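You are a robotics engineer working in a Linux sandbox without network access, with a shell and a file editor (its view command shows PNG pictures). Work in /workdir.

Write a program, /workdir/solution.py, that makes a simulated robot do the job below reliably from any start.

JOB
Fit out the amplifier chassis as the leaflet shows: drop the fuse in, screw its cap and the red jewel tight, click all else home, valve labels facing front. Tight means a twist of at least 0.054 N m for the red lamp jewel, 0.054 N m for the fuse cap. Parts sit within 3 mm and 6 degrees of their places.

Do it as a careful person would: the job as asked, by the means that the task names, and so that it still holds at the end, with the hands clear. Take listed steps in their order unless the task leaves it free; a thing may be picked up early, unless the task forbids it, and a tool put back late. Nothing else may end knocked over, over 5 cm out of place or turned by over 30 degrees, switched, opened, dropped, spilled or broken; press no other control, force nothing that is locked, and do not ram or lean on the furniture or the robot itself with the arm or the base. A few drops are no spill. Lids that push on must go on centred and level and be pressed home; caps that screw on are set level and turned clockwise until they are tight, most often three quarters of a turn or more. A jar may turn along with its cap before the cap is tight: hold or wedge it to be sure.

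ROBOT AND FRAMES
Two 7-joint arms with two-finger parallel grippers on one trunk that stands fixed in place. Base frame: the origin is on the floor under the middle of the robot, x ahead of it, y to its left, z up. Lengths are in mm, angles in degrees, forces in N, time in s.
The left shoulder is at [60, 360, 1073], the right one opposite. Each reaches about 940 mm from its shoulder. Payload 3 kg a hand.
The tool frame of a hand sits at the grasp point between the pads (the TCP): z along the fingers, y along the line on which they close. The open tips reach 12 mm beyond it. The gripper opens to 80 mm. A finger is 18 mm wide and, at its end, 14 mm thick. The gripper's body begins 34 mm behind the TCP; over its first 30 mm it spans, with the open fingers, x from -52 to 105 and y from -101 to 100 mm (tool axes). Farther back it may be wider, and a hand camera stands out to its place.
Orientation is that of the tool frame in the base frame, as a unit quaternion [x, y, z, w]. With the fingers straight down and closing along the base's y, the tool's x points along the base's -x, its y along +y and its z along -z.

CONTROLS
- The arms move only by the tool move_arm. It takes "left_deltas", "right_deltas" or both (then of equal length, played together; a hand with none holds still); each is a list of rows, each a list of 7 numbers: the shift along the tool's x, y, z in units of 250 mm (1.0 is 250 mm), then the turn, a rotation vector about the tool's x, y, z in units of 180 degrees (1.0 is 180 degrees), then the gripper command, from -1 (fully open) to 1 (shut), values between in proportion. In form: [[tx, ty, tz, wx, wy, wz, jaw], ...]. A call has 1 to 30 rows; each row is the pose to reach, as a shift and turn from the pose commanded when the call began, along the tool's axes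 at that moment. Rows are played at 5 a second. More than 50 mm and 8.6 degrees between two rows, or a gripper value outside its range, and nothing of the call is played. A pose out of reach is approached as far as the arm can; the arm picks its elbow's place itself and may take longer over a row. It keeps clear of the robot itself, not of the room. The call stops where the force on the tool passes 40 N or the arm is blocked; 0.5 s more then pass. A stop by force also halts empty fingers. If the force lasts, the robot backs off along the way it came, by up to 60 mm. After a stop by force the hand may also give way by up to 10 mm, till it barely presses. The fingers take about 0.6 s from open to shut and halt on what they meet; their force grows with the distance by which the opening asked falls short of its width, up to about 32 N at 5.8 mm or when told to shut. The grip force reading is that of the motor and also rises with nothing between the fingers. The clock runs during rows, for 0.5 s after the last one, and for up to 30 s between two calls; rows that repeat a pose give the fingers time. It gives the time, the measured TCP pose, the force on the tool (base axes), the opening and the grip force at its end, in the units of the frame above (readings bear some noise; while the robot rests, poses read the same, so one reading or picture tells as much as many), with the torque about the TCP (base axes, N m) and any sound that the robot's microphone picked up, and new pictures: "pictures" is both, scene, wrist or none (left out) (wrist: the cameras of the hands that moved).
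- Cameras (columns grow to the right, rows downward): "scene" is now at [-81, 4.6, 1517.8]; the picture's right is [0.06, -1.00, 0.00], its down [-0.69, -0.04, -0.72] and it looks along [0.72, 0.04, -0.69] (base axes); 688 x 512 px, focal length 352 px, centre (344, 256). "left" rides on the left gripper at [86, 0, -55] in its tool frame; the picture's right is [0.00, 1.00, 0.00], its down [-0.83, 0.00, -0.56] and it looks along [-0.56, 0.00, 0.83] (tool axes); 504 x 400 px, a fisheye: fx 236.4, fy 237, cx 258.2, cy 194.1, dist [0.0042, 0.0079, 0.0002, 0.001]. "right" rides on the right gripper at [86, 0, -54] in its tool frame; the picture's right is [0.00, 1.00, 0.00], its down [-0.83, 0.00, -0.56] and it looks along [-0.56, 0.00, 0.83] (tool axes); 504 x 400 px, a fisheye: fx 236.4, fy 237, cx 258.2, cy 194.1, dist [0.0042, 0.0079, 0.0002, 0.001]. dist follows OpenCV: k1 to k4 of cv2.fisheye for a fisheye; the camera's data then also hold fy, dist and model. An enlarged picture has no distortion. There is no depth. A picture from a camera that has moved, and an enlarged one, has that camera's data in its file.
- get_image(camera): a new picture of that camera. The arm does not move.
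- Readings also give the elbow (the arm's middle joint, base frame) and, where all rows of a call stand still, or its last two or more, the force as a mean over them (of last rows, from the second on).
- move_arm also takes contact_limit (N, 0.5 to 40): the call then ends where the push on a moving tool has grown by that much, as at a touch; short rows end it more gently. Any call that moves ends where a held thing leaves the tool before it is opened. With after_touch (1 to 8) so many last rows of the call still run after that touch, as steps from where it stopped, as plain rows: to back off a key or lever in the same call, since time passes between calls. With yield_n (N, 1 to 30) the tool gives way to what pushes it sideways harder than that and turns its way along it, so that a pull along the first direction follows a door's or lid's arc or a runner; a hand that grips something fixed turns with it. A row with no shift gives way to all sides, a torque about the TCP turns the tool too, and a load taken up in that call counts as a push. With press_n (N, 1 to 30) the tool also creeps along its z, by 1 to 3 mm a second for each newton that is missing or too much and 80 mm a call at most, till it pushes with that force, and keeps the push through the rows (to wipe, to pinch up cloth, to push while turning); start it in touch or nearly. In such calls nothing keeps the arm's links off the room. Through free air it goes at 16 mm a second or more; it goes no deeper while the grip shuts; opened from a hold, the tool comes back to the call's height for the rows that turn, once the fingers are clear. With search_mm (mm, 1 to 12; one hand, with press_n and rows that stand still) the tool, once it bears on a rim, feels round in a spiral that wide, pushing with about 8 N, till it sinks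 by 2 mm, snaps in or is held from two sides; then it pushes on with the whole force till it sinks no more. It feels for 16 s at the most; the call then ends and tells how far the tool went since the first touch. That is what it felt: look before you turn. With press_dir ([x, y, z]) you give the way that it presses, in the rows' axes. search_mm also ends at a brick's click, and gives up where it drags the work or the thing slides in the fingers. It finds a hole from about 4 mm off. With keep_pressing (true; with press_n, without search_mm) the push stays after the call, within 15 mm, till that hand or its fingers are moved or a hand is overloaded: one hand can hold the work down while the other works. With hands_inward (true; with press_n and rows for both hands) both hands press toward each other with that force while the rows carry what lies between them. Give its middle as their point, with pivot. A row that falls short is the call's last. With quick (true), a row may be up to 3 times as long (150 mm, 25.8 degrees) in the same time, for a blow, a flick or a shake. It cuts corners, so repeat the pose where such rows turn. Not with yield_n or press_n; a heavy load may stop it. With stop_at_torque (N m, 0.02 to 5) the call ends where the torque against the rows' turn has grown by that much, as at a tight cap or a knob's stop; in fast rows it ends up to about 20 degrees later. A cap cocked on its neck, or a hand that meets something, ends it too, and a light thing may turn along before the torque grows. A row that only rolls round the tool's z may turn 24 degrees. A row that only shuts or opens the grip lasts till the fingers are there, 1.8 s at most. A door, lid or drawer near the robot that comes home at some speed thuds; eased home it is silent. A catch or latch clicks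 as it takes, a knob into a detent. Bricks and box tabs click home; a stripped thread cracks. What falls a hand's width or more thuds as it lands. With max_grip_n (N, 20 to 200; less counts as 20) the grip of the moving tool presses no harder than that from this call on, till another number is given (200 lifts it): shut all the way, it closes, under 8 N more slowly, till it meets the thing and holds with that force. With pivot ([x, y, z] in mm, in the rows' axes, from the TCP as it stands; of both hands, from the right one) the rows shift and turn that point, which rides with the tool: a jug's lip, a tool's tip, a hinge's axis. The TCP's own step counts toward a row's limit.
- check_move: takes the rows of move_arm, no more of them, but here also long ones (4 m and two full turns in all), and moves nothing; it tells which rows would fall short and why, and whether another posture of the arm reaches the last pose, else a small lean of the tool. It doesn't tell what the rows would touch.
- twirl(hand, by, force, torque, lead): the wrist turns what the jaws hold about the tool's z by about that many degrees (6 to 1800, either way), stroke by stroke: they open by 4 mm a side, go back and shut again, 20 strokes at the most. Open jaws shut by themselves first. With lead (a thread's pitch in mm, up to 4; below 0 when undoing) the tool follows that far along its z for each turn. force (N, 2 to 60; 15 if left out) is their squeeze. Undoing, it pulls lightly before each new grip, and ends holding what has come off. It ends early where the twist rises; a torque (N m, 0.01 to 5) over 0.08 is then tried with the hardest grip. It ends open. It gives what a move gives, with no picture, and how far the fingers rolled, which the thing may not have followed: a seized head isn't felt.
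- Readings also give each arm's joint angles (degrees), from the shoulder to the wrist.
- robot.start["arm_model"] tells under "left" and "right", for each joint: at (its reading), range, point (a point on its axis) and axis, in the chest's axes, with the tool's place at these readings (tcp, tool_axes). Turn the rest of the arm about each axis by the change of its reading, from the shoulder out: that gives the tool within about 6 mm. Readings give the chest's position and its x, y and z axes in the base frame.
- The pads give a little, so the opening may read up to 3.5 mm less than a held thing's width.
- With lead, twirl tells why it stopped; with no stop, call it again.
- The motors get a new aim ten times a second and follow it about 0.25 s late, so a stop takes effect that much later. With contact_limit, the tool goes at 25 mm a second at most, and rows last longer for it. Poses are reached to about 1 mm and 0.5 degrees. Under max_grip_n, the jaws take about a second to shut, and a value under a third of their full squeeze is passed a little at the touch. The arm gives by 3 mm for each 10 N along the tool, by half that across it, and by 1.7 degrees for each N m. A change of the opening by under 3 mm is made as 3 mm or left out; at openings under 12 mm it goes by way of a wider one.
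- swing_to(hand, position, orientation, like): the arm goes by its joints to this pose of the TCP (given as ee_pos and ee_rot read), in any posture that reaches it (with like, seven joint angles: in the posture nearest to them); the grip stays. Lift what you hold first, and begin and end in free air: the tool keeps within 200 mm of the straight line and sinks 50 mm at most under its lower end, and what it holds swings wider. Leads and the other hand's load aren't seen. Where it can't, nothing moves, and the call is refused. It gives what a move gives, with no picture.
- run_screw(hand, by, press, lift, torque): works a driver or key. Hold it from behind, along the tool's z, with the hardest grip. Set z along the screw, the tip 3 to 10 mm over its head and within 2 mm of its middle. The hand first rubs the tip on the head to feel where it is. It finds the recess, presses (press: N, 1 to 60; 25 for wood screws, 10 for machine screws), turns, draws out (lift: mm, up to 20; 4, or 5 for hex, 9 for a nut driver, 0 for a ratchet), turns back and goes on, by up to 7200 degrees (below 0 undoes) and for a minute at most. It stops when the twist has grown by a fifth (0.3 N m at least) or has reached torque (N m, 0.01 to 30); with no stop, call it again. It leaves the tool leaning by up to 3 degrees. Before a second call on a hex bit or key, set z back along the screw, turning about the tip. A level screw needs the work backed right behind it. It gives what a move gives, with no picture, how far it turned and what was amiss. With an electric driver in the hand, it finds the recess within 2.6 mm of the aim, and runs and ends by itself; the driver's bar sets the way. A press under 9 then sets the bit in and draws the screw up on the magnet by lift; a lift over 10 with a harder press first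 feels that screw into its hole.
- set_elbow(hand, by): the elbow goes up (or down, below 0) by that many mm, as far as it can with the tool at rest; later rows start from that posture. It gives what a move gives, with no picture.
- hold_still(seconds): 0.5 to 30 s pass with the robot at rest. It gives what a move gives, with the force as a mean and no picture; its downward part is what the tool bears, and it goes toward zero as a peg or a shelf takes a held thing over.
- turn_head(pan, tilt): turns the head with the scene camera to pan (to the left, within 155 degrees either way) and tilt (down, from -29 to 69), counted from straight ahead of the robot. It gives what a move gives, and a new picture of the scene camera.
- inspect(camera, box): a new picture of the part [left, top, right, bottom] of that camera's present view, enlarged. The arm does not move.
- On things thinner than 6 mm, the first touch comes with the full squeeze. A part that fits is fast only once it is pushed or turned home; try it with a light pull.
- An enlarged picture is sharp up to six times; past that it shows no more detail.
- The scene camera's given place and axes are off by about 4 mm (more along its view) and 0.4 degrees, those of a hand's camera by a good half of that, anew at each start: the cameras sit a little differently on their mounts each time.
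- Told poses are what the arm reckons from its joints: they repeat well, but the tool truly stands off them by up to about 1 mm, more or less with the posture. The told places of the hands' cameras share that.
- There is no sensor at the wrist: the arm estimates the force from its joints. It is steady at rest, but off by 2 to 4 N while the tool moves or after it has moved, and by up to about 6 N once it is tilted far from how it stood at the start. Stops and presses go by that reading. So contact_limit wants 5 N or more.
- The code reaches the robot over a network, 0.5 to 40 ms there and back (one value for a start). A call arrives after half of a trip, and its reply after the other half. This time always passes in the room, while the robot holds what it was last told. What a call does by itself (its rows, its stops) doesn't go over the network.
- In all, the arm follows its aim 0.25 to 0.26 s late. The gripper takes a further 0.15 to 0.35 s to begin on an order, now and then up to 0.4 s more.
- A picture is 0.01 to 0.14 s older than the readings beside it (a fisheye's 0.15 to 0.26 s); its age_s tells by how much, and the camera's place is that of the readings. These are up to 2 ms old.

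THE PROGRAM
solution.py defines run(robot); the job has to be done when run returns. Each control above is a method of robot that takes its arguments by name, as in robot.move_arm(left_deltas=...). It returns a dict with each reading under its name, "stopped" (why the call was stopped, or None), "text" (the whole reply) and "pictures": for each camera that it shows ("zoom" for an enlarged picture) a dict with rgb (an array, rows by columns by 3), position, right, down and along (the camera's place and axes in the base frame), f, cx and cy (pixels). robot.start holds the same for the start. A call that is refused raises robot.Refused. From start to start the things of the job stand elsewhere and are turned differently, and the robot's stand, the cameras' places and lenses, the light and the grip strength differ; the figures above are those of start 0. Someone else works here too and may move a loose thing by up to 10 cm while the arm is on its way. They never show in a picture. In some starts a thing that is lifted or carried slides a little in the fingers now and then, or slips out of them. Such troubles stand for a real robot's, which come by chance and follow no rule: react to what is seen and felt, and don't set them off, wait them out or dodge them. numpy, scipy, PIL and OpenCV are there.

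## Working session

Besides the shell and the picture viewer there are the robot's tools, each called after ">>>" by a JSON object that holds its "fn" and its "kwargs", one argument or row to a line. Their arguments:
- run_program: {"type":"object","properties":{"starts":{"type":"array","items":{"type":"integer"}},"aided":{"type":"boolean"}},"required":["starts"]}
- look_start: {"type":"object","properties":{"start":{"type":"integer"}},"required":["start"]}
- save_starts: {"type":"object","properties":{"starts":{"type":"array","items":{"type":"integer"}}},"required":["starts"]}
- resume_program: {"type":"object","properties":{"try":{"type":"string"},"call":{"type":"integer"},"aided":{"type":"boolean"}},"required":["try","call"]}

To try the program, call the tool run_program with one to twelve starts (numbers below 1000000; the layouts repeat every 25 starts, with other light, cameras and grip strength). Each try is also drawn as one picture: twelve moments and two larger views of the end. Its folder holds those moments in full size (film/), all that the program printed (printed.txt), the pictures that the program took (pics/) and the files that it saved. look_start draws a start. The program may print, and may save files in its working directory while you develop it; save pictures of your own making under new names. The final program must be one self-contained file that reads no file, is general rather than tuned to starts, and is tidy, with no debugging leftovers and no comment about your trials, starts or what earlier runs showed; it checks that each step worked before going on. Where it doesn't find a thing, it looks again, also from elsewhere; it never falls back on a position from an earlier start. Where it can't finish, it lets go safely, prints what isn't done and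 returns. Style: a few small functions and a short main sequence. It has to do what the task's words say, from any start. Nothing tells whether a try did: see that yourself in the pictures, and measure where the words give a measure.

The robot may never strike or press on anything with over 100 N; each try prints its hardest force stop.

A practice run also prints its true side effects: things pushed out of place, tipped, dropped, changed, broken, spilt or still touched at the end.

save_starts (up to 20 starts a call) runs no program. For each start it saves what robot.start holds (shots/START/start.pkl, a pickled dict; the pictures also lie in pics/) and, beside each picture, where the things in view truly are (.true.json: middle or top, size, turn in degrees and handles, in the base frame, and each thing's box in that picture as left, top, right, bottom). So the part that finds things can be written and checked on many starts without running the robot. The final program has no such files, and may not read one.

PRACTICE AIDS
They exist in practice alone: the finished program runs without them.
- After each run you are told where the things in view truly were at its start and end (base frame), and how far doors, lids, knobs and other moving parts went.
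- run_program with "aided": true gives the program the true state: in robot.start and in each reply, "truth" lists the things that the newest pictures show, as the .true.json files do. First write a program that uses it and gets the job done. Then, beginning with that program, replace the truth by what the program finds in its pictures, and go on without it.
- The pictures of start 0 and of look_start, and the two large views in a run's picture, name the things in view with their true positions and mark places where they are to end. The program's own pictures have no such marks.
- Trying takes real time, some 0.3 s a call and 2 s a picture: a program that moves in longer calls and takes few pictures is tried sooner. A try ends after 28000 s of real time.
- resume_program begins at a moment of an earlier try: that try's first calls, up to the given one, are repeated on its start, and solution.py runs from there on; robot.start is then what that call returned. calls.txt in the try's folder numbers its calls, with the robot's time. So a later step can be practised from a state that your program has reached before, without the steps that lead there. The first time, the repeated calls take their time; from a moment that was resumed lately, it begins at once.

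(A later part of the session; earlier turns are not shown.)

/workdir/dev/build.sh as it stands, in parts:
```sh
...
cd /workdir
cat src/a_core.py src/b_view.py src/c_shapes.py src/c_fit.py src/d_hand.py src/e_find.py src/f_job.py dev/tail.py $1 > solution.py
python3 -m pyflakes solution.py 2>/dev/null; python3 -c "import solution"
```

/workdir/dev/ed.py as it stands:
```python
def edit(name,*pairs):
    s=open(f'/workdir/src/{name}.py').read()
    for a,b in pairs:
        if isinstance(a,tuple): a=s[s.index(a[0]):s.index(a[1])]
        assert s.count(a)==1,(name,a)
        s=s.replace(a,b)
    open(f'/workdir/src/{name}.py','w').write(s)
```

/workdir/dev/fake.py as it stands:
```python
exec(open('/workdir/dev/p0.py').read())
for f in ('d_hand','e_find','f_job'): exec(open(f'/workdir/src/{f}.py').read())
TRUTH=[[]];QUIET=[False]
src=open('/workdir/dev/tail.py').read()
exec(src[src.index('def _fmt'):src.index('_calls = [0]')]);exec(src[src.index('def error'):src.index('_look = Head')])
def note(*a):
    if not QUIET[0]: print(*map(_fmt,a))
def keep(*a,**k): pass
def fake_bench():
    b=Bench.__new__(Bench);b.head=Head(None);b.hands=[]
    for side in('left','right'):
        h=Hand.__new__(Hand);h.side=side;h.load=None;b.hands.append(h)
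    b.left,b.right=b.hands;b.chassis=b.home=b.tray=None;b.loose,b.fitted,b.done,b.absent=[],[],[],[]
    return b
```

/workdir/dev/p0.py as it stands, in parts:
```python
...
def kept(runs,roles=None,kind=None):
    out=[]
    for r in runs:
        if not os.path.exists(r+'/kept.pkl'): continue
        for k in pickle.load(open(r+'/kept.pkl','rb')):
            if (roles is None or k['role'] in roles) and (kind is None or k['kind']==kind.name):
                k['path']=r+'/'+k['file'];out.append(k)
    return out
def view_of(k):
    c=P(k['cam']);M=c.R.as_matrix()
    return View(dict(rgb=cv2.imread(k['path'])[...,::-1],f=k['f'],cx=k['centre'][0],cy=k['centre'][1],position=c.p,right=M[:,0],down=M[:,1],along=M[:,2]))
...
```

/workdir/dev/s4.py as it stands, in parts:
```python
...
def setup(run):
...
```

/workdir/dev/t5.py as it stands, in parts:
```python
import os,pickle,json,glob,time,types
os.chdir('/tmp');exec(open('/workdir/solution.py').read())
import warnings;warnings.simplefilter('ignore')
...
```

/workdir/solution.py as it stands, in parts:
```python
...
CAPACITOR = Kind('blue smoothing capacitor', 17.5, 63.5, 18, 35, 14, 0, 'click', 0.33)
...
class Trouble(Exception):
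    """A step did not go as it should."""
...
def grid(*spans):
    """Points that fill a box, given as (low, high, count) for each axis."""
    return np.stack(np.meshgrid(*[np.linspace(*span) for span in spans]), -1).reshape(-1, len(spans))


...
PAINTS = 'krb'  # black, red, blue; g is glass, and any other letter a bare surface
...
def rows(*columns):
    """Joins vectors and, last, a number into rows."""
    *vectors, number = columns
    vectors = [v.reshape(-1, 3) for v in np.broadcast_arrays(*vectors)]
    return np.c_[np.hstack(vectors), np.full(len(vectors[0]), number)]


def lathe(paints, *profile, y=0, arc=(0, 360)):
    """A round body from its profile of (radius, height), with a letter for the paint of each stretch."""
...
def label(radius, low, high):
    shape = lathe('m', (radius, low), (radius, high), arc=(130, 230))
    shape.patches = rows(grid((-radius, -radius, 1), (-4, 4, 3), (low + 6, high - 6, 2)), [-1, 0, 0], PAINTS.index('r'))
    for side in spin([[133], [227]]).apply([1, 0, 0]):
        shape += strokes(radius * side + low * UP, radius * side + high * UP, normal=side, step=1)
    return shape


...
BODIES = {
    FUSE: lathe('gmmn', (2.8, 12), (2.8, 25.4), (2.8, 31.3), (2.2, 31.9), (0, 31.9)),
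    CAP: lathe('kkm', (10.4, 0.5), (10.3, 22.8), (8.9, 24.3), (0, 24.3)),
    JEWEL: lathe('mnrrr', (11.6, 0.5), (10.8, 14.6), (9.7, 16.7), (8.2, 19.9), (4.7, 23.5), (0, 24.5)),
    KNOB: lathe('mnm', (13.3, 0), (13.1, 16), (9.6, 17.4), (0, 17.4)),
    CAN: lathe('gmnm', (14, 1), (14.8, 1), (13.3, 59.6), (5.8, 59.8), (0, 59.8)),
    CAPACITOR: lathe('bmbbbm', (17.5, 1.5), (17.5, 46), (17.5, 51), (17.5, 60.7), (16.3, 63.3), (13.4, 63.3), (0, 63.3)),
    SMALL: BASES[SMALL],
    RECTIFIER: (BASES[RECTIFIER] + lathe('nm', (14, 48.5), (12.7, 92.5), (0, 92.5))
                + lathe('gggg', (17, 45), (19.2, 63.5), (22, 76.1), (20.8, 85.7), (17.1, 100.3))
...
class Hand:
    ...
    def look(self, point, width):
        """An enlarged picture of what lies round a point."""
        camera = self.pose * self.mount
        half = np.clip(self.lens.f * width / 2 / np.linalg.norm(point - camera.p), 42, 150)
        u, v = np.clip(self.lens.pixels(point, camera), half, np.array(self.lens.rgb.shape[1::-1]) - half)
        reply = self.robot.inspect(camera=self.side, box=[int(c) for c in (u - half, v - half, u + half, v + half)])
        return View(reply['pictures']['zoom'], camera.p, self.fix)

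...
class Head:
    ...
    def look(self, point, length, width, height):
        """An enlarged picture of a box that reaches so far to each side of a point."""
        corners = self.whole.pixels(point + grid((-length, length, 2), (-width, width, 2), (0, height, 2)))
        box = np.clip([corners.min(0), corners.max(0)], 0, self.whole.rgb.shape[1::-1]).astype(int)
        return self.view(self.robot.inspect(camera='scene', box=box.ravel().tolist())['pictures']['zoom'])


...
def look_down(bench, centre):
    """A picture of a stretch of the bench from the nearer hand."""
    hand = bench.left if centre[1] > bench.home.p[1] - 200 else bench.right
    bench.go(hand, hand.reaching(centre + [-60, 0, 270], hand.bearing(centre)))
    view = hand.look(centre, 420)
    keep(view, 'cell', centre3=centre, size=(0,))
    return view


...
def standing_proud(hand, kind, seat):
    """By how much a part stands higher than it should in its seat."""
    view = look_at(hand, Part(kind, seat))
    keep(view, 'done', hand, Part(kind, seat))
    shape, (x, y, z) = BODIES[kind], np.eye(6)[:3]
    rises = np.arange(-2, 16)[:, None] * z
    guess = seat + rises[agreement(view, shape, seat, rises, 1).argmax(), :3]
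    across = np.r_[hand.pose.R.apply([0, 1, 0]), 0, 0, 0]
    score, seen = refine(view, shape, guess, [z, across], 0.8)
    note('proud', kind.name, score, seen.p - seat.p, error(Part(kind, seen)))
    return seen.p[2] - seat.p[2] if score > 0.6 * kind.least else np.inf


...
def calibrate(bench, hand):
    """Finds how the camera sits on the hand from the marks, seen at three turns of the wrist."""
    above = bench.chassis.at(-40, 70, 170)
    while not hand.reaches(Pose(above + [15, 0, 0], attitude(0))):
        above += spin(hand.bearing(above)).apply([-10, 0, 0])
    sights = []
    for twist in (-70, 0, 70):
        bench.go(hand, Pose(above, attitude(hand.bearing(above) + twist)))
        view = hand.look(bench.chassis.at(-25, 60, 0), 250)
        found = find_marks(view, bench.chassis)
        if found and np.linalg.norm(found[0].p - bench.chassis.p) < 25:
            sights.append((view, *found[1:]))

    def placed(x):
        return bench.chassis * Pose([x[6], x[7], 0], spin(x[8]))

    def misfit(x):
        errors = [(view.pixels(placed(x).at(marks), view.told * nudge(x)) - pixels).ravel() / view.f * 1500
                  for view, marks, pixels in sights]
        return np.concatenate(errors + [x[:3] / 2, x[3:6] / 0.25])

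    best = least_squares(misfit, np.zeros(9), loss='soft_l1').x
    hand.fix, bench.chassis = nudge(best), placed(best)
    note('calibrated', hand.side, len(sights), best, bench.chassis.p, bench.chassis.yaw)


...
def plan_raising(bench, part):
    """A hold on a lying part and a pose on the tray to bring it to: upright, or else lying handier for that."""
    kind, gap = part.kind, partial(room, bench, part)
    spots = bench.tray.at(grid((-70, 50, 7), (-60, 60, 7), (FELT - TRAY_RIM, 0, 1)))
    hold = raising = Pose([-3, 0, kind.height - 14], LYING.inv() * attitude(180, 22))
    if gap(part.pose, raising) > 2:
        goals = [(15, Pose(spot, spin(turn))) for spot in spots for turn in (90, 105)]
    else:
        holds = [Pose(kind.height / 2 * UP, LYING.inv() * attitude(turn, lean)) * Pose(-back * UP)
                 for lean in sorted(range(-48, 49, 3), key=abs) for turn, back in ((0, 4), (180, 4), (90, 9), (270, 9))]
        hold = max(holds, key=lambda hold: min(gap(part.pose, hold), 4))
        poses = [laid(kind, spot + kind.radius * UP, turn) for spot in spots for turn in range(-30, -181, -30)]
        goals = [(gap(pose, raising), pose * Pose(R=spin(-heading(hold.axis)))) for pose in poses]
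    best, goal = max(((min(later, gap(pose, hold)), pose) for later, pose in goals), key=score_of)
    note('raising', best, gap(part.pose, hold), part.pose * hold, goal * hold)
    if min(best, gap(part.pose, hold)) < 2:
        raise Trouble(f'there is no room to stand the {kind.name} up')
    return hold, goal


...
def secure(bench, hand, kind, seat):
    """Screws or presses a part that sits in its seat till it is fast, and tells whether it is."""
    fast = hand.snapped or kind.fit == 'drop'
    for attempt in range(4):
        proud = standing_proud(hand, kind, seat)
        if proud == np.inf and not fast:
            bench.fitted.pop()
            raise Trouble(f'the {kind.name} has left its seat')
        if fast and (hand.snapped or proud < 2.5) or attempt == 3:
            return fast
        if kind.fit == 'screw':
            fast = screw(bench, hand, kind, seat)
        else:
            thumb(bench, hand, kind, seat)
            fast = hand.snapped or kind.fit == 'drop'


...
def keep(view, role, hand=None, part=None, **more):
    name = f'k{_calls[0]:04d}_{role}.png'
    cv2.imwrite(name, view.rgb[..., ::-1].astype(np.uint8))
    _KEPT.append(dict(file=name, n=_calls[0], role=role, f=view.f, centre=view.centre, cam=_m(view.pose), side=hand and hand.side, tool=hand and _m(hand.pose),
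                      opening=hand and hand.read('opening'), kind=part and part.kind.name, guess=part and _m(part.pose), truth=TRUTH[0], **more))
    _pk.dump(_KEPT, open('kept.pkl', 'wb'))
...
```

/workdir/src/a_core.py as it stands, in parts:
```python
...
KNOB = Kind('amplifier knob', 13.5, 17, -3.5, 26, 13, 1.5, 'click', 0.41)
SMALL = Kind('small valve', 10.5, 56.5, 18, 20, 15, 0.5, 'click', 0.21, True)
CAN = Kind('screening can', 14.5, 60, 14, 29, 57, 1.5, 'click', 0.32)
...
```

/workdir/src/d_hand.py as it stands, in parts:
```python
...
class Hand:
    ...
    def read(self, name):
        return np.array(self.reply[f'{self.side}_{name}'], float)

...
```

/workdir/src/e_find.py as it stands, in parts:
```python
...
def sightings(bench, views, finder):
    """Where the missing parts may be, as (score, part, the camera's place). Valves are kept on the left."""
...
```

View /workdir/dev/a.png

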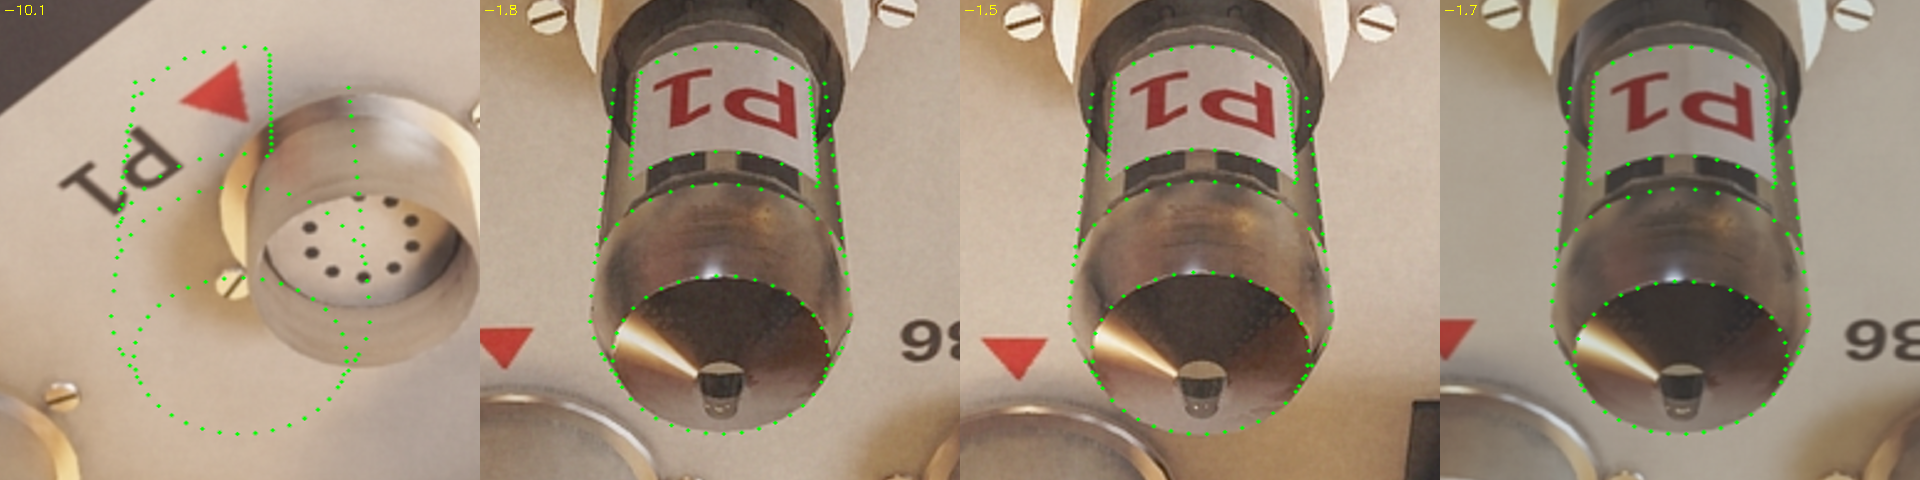

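```bash
cd /workdir; sed -n 1,25p dev/s4.py; cat > dev/w1.py <<'E'
exec(open('/workdir/dev/s4.py').read().split("if __name__")[0])
import sys
for run in sys.argv[1:]:
    b=setup(run); b.loose=[]
    K=[k for k in kept([run],['cell']) if tuple(k['size'])==(125,165,110)][:8]
    b.missing=lambda:[SMALL]
    T=[np.array(t['centre']) for k in K for t in k['truth'] if t['name']==SMALL.name]
    seen=list(sightings(b,[(k['centre3'],view_of(k)) for k in K],standing))
    good={};bad=[]
    for s,p,e in seen:
        d=[np.linalg.norm(t-p.middle) for t in T]; i=tuple(T[np.argmin(d)])
        if min(d)<8: good[i]=max(good.get(i,(0,0)),(round(s,2),round(min(d),1)))
        elif min(d)>20: bad.append(round(s,2))
    print(run[-12:],[(float(a),float(c)) for a,c in good.values()],'false',[float(x) for x in sorted(bad)[-2:]],flush=True)
E
export OMP_NUM_THREADS=1; R=(runs/040_start* runs/037_start*); python3 dev/w1.py ${R[@]:0:10} > /tmp/o1 & python3 dev/w1.py ${R[@]:10} > /tmp/o2; wait; cat /tmp/o1 /tmp/o2
```

```text
exec(open('/workdir/dev/fake.py').read())
import re,time
def lay(kind,mid,yaw): return Pose(mid,spin(yaw)*LYING)*Pose([0,0,-kind.height/2])
def freedoms(kind,pose):
    r=60/kind.height*1.5; arm=pose.p-Part(kind,pose).middle
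    return np.r_[level(),[np.r_[np.cross(np.radians(r)*UP,arm),0,0,r]]]
def setup(run):
    b=fake_bench(); txt=open(run+'/notes.txt').read()
    f=lambda s:np.array(s.split(),float)
    m=re.findall(r'calibrated \w+ \d \[.*?\] \[(.*?)\] (\S+)',txt)[-1]; b.chassis=Pose(f(m[0]),spin(float(m[1])))
    m=re.search(r'#\d+ chassis \[(.*?)\] (\S+)',txt); b.home=Pose(f(m[1]),spin(float(m[2])))
    m=re.search(r'tray \S+ \[(.*?)\] (\S+)',txt); b.tray=Pose(f(m[1]),spin(float(m[2])))
    for m in re.finditer(r'found (.*?) (\d\.\d+) \[(.*?)\]',txt):
        if float(m[2])>1.25: b.loose.append(Part(KINDS[m[1]],Pose(f(m[3]))))
    return b
def halves(view,shape,pose):
    e=shape.edges; along=abs(e[:,5])>.7*np.linalg.norm(e[:,3:6],axis=1)
    return [agreement(view,Shape(e[m],shape.patches),pose,np.zeros((1,6)),.5)[0] for m in (along,~along)]
if __name__=='__main__':
  for run in sorted(glob.glob('/workdir/runs/038_start*')):
    b=setup(run); K=[k for k in kept([run],['cell']) if tuple(k['size'])==(125,165,110)]
    true=np.array([905,-119,755] if run[-2:] in('t6','31') else [562,-222,755]); found=[]; t=time.time()
    for k in K:
        v=view_of(k); c=k['centre3']; b.head.whole=v
        hits=sorted((h for turn in range(0,180,10) for h in search(v,BODIES[CAN],lay(CAN,c+CAN.radius*UP,turn),(2,3))),key=score_of,reverse=True)
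/040_start12 [(2.02, 6.4), (1.84, 7.5)] false [1.16, 1.16]
/040_start14 [(2.01, 1.6), (1.93, 2.2), (1.9, 2.5)] false [1.07, 1.15]
/040_start15 [(2.09, 2.4), (1.95, 3.1), (1.83, 2.9)] false [1.14, 1.23]
/040_start19 [(1.97, 2.0), (1.97, 2.4), (2.02, 2.2)] false [1.07, 1.13]
/040_start20 [(1.92, 2.4), (1.99, 2.8), (2.11, 2.9)] false [1.18, 1.23]
/040_start21 [(1.83, 1.9), (1.82, 1.3), (1.75, 1.5)] false [1.08, 1.18]
/040_start22 [(2.0, 2.4), (1.81, 3.4), (1.82, 3.1)] false [1.15, 1.22]
/040_start23 [(2.04, 4.8), (2.16, 5.3), (1.92, 5.0)] false [1.14, 1.29]
s/040_start3 [(2.0, 1.5), (1.99, 1.2), (2.04, 1.4)] false [1.06, 1.11]
/040_start31 [(1.98, 2.5), (1.97, 3.0), (1.89, 3.4)] false [0.97, 1.16]
/040_start37 [(2.03, 1.4), (2.01, 1.1), (1.76, 1.3)] false [1.25, 1.38]
s/040_start9 [(2.21, 1.9), (1.8, 2.5), (1.81, 2.9)] false [1.17, 1.18]
s/037_start1 [(2.11, 3.1), (1.84, 3.2), (1.99, 2.8)] false [1.26, 1.3]
/037_start10 [(1.94, 3.7), (1.94, 4.8), (1.94, 4.3)] false [1.08, 1.15]
/037_start11 [(2.07, 4.9), (1.94, 6.6), (2.04, 5.7)] false [1.06, 1.19]
/037_start13 [(1.95, 2.7), (1.84, 2.8), (1.72, 2.8)] false [1.13, 1.31]
s/037_start2 [(2.03, 3.3), (2.07, 3.7), (1.84, 3.5)] false [1.13, 1.14]
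s/037_start4 [(1.95, 3.8), (1.98, 4.7), (2.02, 5.5)] false [0.97, 1.13]
s/037_start7 [(1.89, 3.5), (2.01, 2.8), (1.96, 3.7)] false [1.19, 1.19]
s/037_start8 [(1.98, 6.6), (1.89, 4.9), (2.04, 5.6)] false [1.07, 1.1]
```

```bash
cd /workdir; sed -i "s/SMALL = Kind('small valve', 10.5, 56.5, 18, 20, 15, 0.5, 'click', 0.21, True)/SMALL = Kind('small valve', 10.5, 56.5, 18, 20, 15, 0.5, 'click', 0.24, True)/" src/a_core.py; grep -h "SMALL = " src/a_core.py; grep -B3 "> move_arm.*left the tool" runs/0[2-4]*/notes.txt | grep -E "grip|left the tool" | cut -c1-150; echo; grep -H "TROUBLE" runs/03[4-9]*/notes.txt runs/040*/notes.txt | cut -c1-140; ls -d runs/03[4-9]* runs/040* | wc -l
```

```text
SMALL = Kind('small valve', 10.5, 56.5, 18, 20, 15, 0.5, 'click', 0.24, True)
runs/020_start17/notes.txt:#42    > move_arm stopped in row 10 (left hand): the held thing left the tool
runs/020_start17/notes.txt:#67    > move_arm stopped in row 10 (left hand): the held thing left the tool
runs/020_start17/notes.txt:#94    > move_arm stopped in row 10 (left hand): the held thing left the tool
runs/020_start17/notes.txt:#123    > move_arm stopped in row 9 (left hand): the held thing left the tool
runs/020_start17/notes.txt:#150    > move_arm stopped in row 10 (left hand): the held thing left the tool
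runs/020_start2/notes.txt:#62    > move_arm stopped in row 11 (left hand): the held thing left the tool
runs/021_start16/notes.txt:#42    > move_arm stopped in row 10 (left hand): the held thing left the tool
runs/022_start0/notes.txt:#39    > move_arm stopped in row 11 (left hand): the held thing left the tool
runs/022_start0/notes.txt:#67    > move_arm stopped in row 10 (left hand): the held thing left the tool
runs/022_start0/notes.txt:#96    > move_arm stopped in row 9 (left hand): the held thing left the tool
runs/022_start0/notes.txt:#125    > move_arm stopped in row 9 (left hand): the held thing left the tool
runs/022_start16/notes.txt:#37    > move_arm stopped in row 11 (left hand): the held thing left the tool
runs/022_start16/notes.txt:#68    > move_arm stopped in row 10 (left hand): the held thing left the tool
runs/022_start16/notes.txt:#110    > move_arm stopped in row 10 (left hand): the held thing left the tool
runs/022_start18/notes.txt:#42    > move_arm stopped in row 9 (left hand): the held thing left the tool
runs/022_start18/notes.txt:#53    > move_arm stopped in row 9 (left hand): the held thing left the tool
runs/022_start18/notes.txt:#80    > move_arm stopped in row 10 (left hand): the held thing left the tool
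runs/022_start18/notes.txt:#141    > move_arm stopped in row 9 (left hand): the held thing left the tool
runs/022_start3/notes.txt:#40    > move_arm stopped in row 11 (left hand): the held thing left the tool
runs/022_start3/notes.txt:#68    > move_arm stopped in row 9 (left hand): the held thing left the tool
runs/022_start5/notes.txt:#95    > move_arm stopped in row 11 (left hand): the held thing left the tool
runs/022_start5/notes.txt:#125    > move_arm stopped in row 11 (left hand): the held thing left the tool
runs/037_start10/notes.txt-#614 grip black based valve left 0 0 [30.4] [-1.9 0.2 0.9]
runs/037_start10/notes.txt:#616    > move_arm stopped in row 3 (left hand): the held thing left the tool
runs/039_start0/notes.txt:#39    > move_arm stopped in row 21 (left hand): the held thing left the tool
runs/040_start3/notes.txt-#517 grip screening can left [29.5] [0.5 0.4 1]
runs/040_start3/notes.txt:#519    > move_arm stopped in row 2 (left hand): the held thing left the tool
runs/040_start9/notes.txt-#628 grip rectifier valve left [37.8] [-0.2 0.9 0]
runs/040_start9/notes.txt:#630    > move_arm stopped in row 3 (left hand): the held thing left the tool

runs/037_start10/notes.txt:#616 TROUBLE stopped in row 3 (left hand): the held thing left the tool; the commanded pose is now the measured o
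runs/037_start2/notes.txt:#581 TROUBLE the blue smoothing capacitor is not where it was [450.1 600.2 1080.1] [803.9 -140 859.8]
runs/039_start0/notes.txt:#244 TROUBLE the red lamp jewel is not where it was [656.1 -119.9 820.1] [449.3 -399.4 1079.8]
runs/039_start12/notes.txt:#500 TROUBLE the fingers missed the screening can [449.8 600.5 1080.1] [562.2 -220.8 757.4]
runs/039_start12/notes.txt:#531 TROUBLE the fingers missed the screening can [449.8 600 1080] [559.2 -207.7 756.3]
runs/039_start12/notes.txt:#561 TROUBLE the fingers missed the screening can [449.7 600.3 1079.9] [555.8 -191.9 757.3]
runs/039_start12/notes.txt:#661 TROUBLE the blue smoothing capacitor is not where it was [450 599.7 1079.3] [769.1 -169.3 859.6]
runs/039_start12/notes.txt:#836 TROUBLE the screening can is not where it was [450.5 600 1080.4] [840.2 -274.4 884.2]
runs/039_start12/notes.txt:#906 TROUBLE the screening can is not where it was [451 600 1079.8] [839.9 -274.9 884.3]
runs/039_start12/notes.txt:#981 TROUBLE the fingers missed the screening can [450.1 600.1 1079.6] [554.5 -178.3 757.2]
runs/039_start31/notes.txt:#413 TROUBLE the small valve has left its seat [715.9 392.9 886.9] [450.2 -400.2 1080.3]
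runs/039_start31/notes.txt:#432 TROUBLE the small valve is out of reach [449.6 599.7 1079.8] [449.7 -400 1080.5]
runs/039_start31/notes.txt:#445 TROUBLE the small valve is out of reach [449.6 599.7 1079.8] [449.7 -399.8 1080.4]
runs/039_start31/notes.txt:#666 TROUBLE the small valve is out of reach [812.7 292.7 931] [449.9 -399.7 1080.5]
runs/039_start31/notes.txt:#686 TROUBLE the small valve is out of reach [450.8 599.9 1079.9] [449.8 -399.6 1080.1]
runs/039_start31/notes.txt:#699 TROUBLE the small valve is out of reach [450.8 600 1079.9] [449.8 -399.7 1080.1]
runs/039_start37/notes.txt:#502 TROUBLE the fingers missed the screening can [450.4 599.8 1080] [561.9 -221.1 757.2]
runs/039_start37/notes.txt:#534 TROUBLE the fingers missed the screening can [450.1 599.8 1079.9] [562.5 -206.7 757]
runs/039_start37/notes.txt:#595 TROUBLE no screening can is to be seen [727.7 643.8 1016] [450.1 -400.6 1080.1]
runs/039_start37/notes.txt:#691 TROUBLE something is in the way of the right hand [450 600.7 1080] [775.3 -167.1 847.3]
runs/039_start37/notes.txt:#867 TROUBLE no screening can is to be seen [800.1 305.5 930.4] [450.1 -399.9 1080.3]
runs/039_start37/notes.txt:#891 TROUBLE the screening can is not where it was [450.7 600.4 1079.3] [742 -203.4 855.9]
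runs/039_start37/notes.txt:#915 TROUBLE the screening can is not where it was [450 599.8 1079.6] [741.4 -203.3 856.6]
runs/039_start6/notes.txt:#512 TROUBLE the screening can is not where it was [450.5 600.4 1079.9] [609.4 -92.4 889.8]
runs/040_start21/notes.txt:#266 TROUBLE the red lamp jewel is not where it was [450.7 600.6 1079.6] [692.2 -140.2 819.6]
runs/040_start3/notes.txt:#519 TROUBLE stopped in row 2 (left hand): the held thing left the tool; the commanded pose is now the measured on
runs/040_start3/notes.txt:#579 TROUBLE the blue smoothing capacitor is not where it was [449.9 600.4 1080.2] [758.8 -134.5 859.8]
runs/040_start9/notes.txt:#630 TROUBLE stopped in row 3 (left hand): the held thing left the tool; the commanded pose is now the measured on
33
```

```bash
cd /workdir; grep -h "calibrated" runs/03[5-9]*/notes.txt runs/040*/notes.txt | awk '{print $3,$4}' | sort | uniq -c; grep -h "^#[0-9]* tray" runs/03[5-9]*/notes.txt runs/040*/notes.txt | awk '{print $3}' | sort -n | head -5; 
python3 - <<'E'
exec(open('dev/ed.py').read())
edit('f_job',("""    for attempt in range(4):
        proud""","""    for tries in range(4):
        proud"""),("or attempt == 3:","or tries == 3:"),
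("""    kind, gap = part.kind, partial(room, bench, part)
""","""    kind, gap = part.kind, partial(room, bench, part)
    if not bench.tray:
        raise Trouble(f'there is no tray to stand the {kind.name} on')
"""),
("""            sights.append((view, *found[1:]))

""","""            sights.append((view, *found[1:]))
    if not sights:
        raise Trouble(f'the {hand.side} hand does not see the marks on the chassis')

"""))
edit('e_find',("""    view = hand.look(centre, 420)
    keep(view, 'cell', centre3=centre, size=(0,))
    return view
""","""    return hand.look(centre, 420)
"""))
edit('c_shapes',("""    shape.patches = rows(grid((-radius, -radius, 1), (-4, 4, 3), (low + 6, high - 6, 2)), [-1, 0, 0], PAINTS.index('r'))
""","""    letters = grid((-radius, -radius, 1), (-4, 4, 3), (low + 6, high - 6, 2))
    shape.patches = rows(letters, [-1, 0, 0], PAINTS.index('r'))
"""),("""    CAPACITOR: lathe('bmbbbm', (17.5, 1.5), (17.5, 46), (17.5, 51), (17.5, 60.7), (16.3, 63.3), (13.4, 63.3), (0, 63.3)),
""","""    CAPACITOR: lathe('bmbbbm', (17.5, 1.5), (17.5, 46), (17.5, 51), (17.5, 60.7),
                     (16.3, 63.3), (13.4, 63.3), (0, 63.3)),
"""))
E
cat > dev/final.py <<'E'
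import re,ast,builtins
t=''.join(open(f'/workdir/src/{f}.py').read() for f in 'a_core b_view c_shapes c_fit d_hand e_find f_job'.split())
t=re.sub(r'(?m)^ +(note|keep)\(.*\)\n','',t)
open('/workdir/solution.py','w').write(t)
tree=ast.parse(t)
for i,l in enumerate(t.split('\n'),1):
    if len(l)>120: print('long',i,l[:60])
loads={n.id for n in ast.walk(tree) if isinstance(n,ast.Name) and isinstance(n.ctx,ast.Load)}|{n.attr for n in ast.walk(tree) if isinstance(n,ast.Attribute) and isinstance(n.ctx,ast.Load)}
defs=set()
for n in ast.walk(tree):
    if isinstance(n,(ast.FunctionDef,ast.ClassDef)): defs.add(n.name)
    elif isinstance(n,ast.alias): defs.add(n.asname or n.name)
    elif isinstance(n,ast.Name) and isinstance(n.ctx,ast.Store): defs.add(n.id)
    elif isinstance(n,ast.arg): defs.add(n.arg)
    elif isinstance(n,ast.ExceptHandler): defs.add(n.name)
    elif isinstance(n,ast.Attribute) and isinstance(n.ctx,ast.Store): defs.add(n.attr)
print('never used',sorted(d for d in defs-loads if d and not d.startswith('_')))
print('undefined',{n.id for n in ast.walk(tree) if isinstance(n,ast.Name)}-defs-set(dir(builtins)))
for f in ast.walk(tree):
    if isinstance(f,ast.FunctionDef):
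        st={n.id for n in ast.walk(f) if isinstance(n,ast.Name) and isinstance(n.ctx,ast.Store)}|{a.arg for a in f.args.args}
        ld={n.id for n in ast.walk(f) if isinstance(n,ast.Name) and isinstance(n.ctx,ast.Load)}
        if st-ld-{'_','self'}: print('unused in',f.name,st-ld-{'_'})
print(len(t.split('\n')),'lines')
E
python3 dev/final.py; python3 -c "import solution"; grep -nE "truth|note|keep|open\(|pickle" solution.py
```

```text
     32 left 3
     30 right 3
0.40
0.40
0.41
0.41
0.41
never used []
undefined set()
unused in standing_proud {'x', 'y'}
1251 lines
201:        r = np.linalg.norm(d[..., :2], axis=-1, keepdims=True) + 1e-9
```

```bash
cd /workdir; python3 - <<'E'
exec(open('dev/ed.py').read())
edit('e_find',("shape, (x, y, z) = BODIES[kind], np.eye(6)[:3]","shape, z = BODIES[kind], np.eye(6)[2]"))
E
python3 dev/final.py; python3 -c "import solution"; cp solution.py old/final_v1.py
```

```text
never used []
undefined set()
1251 lines
```

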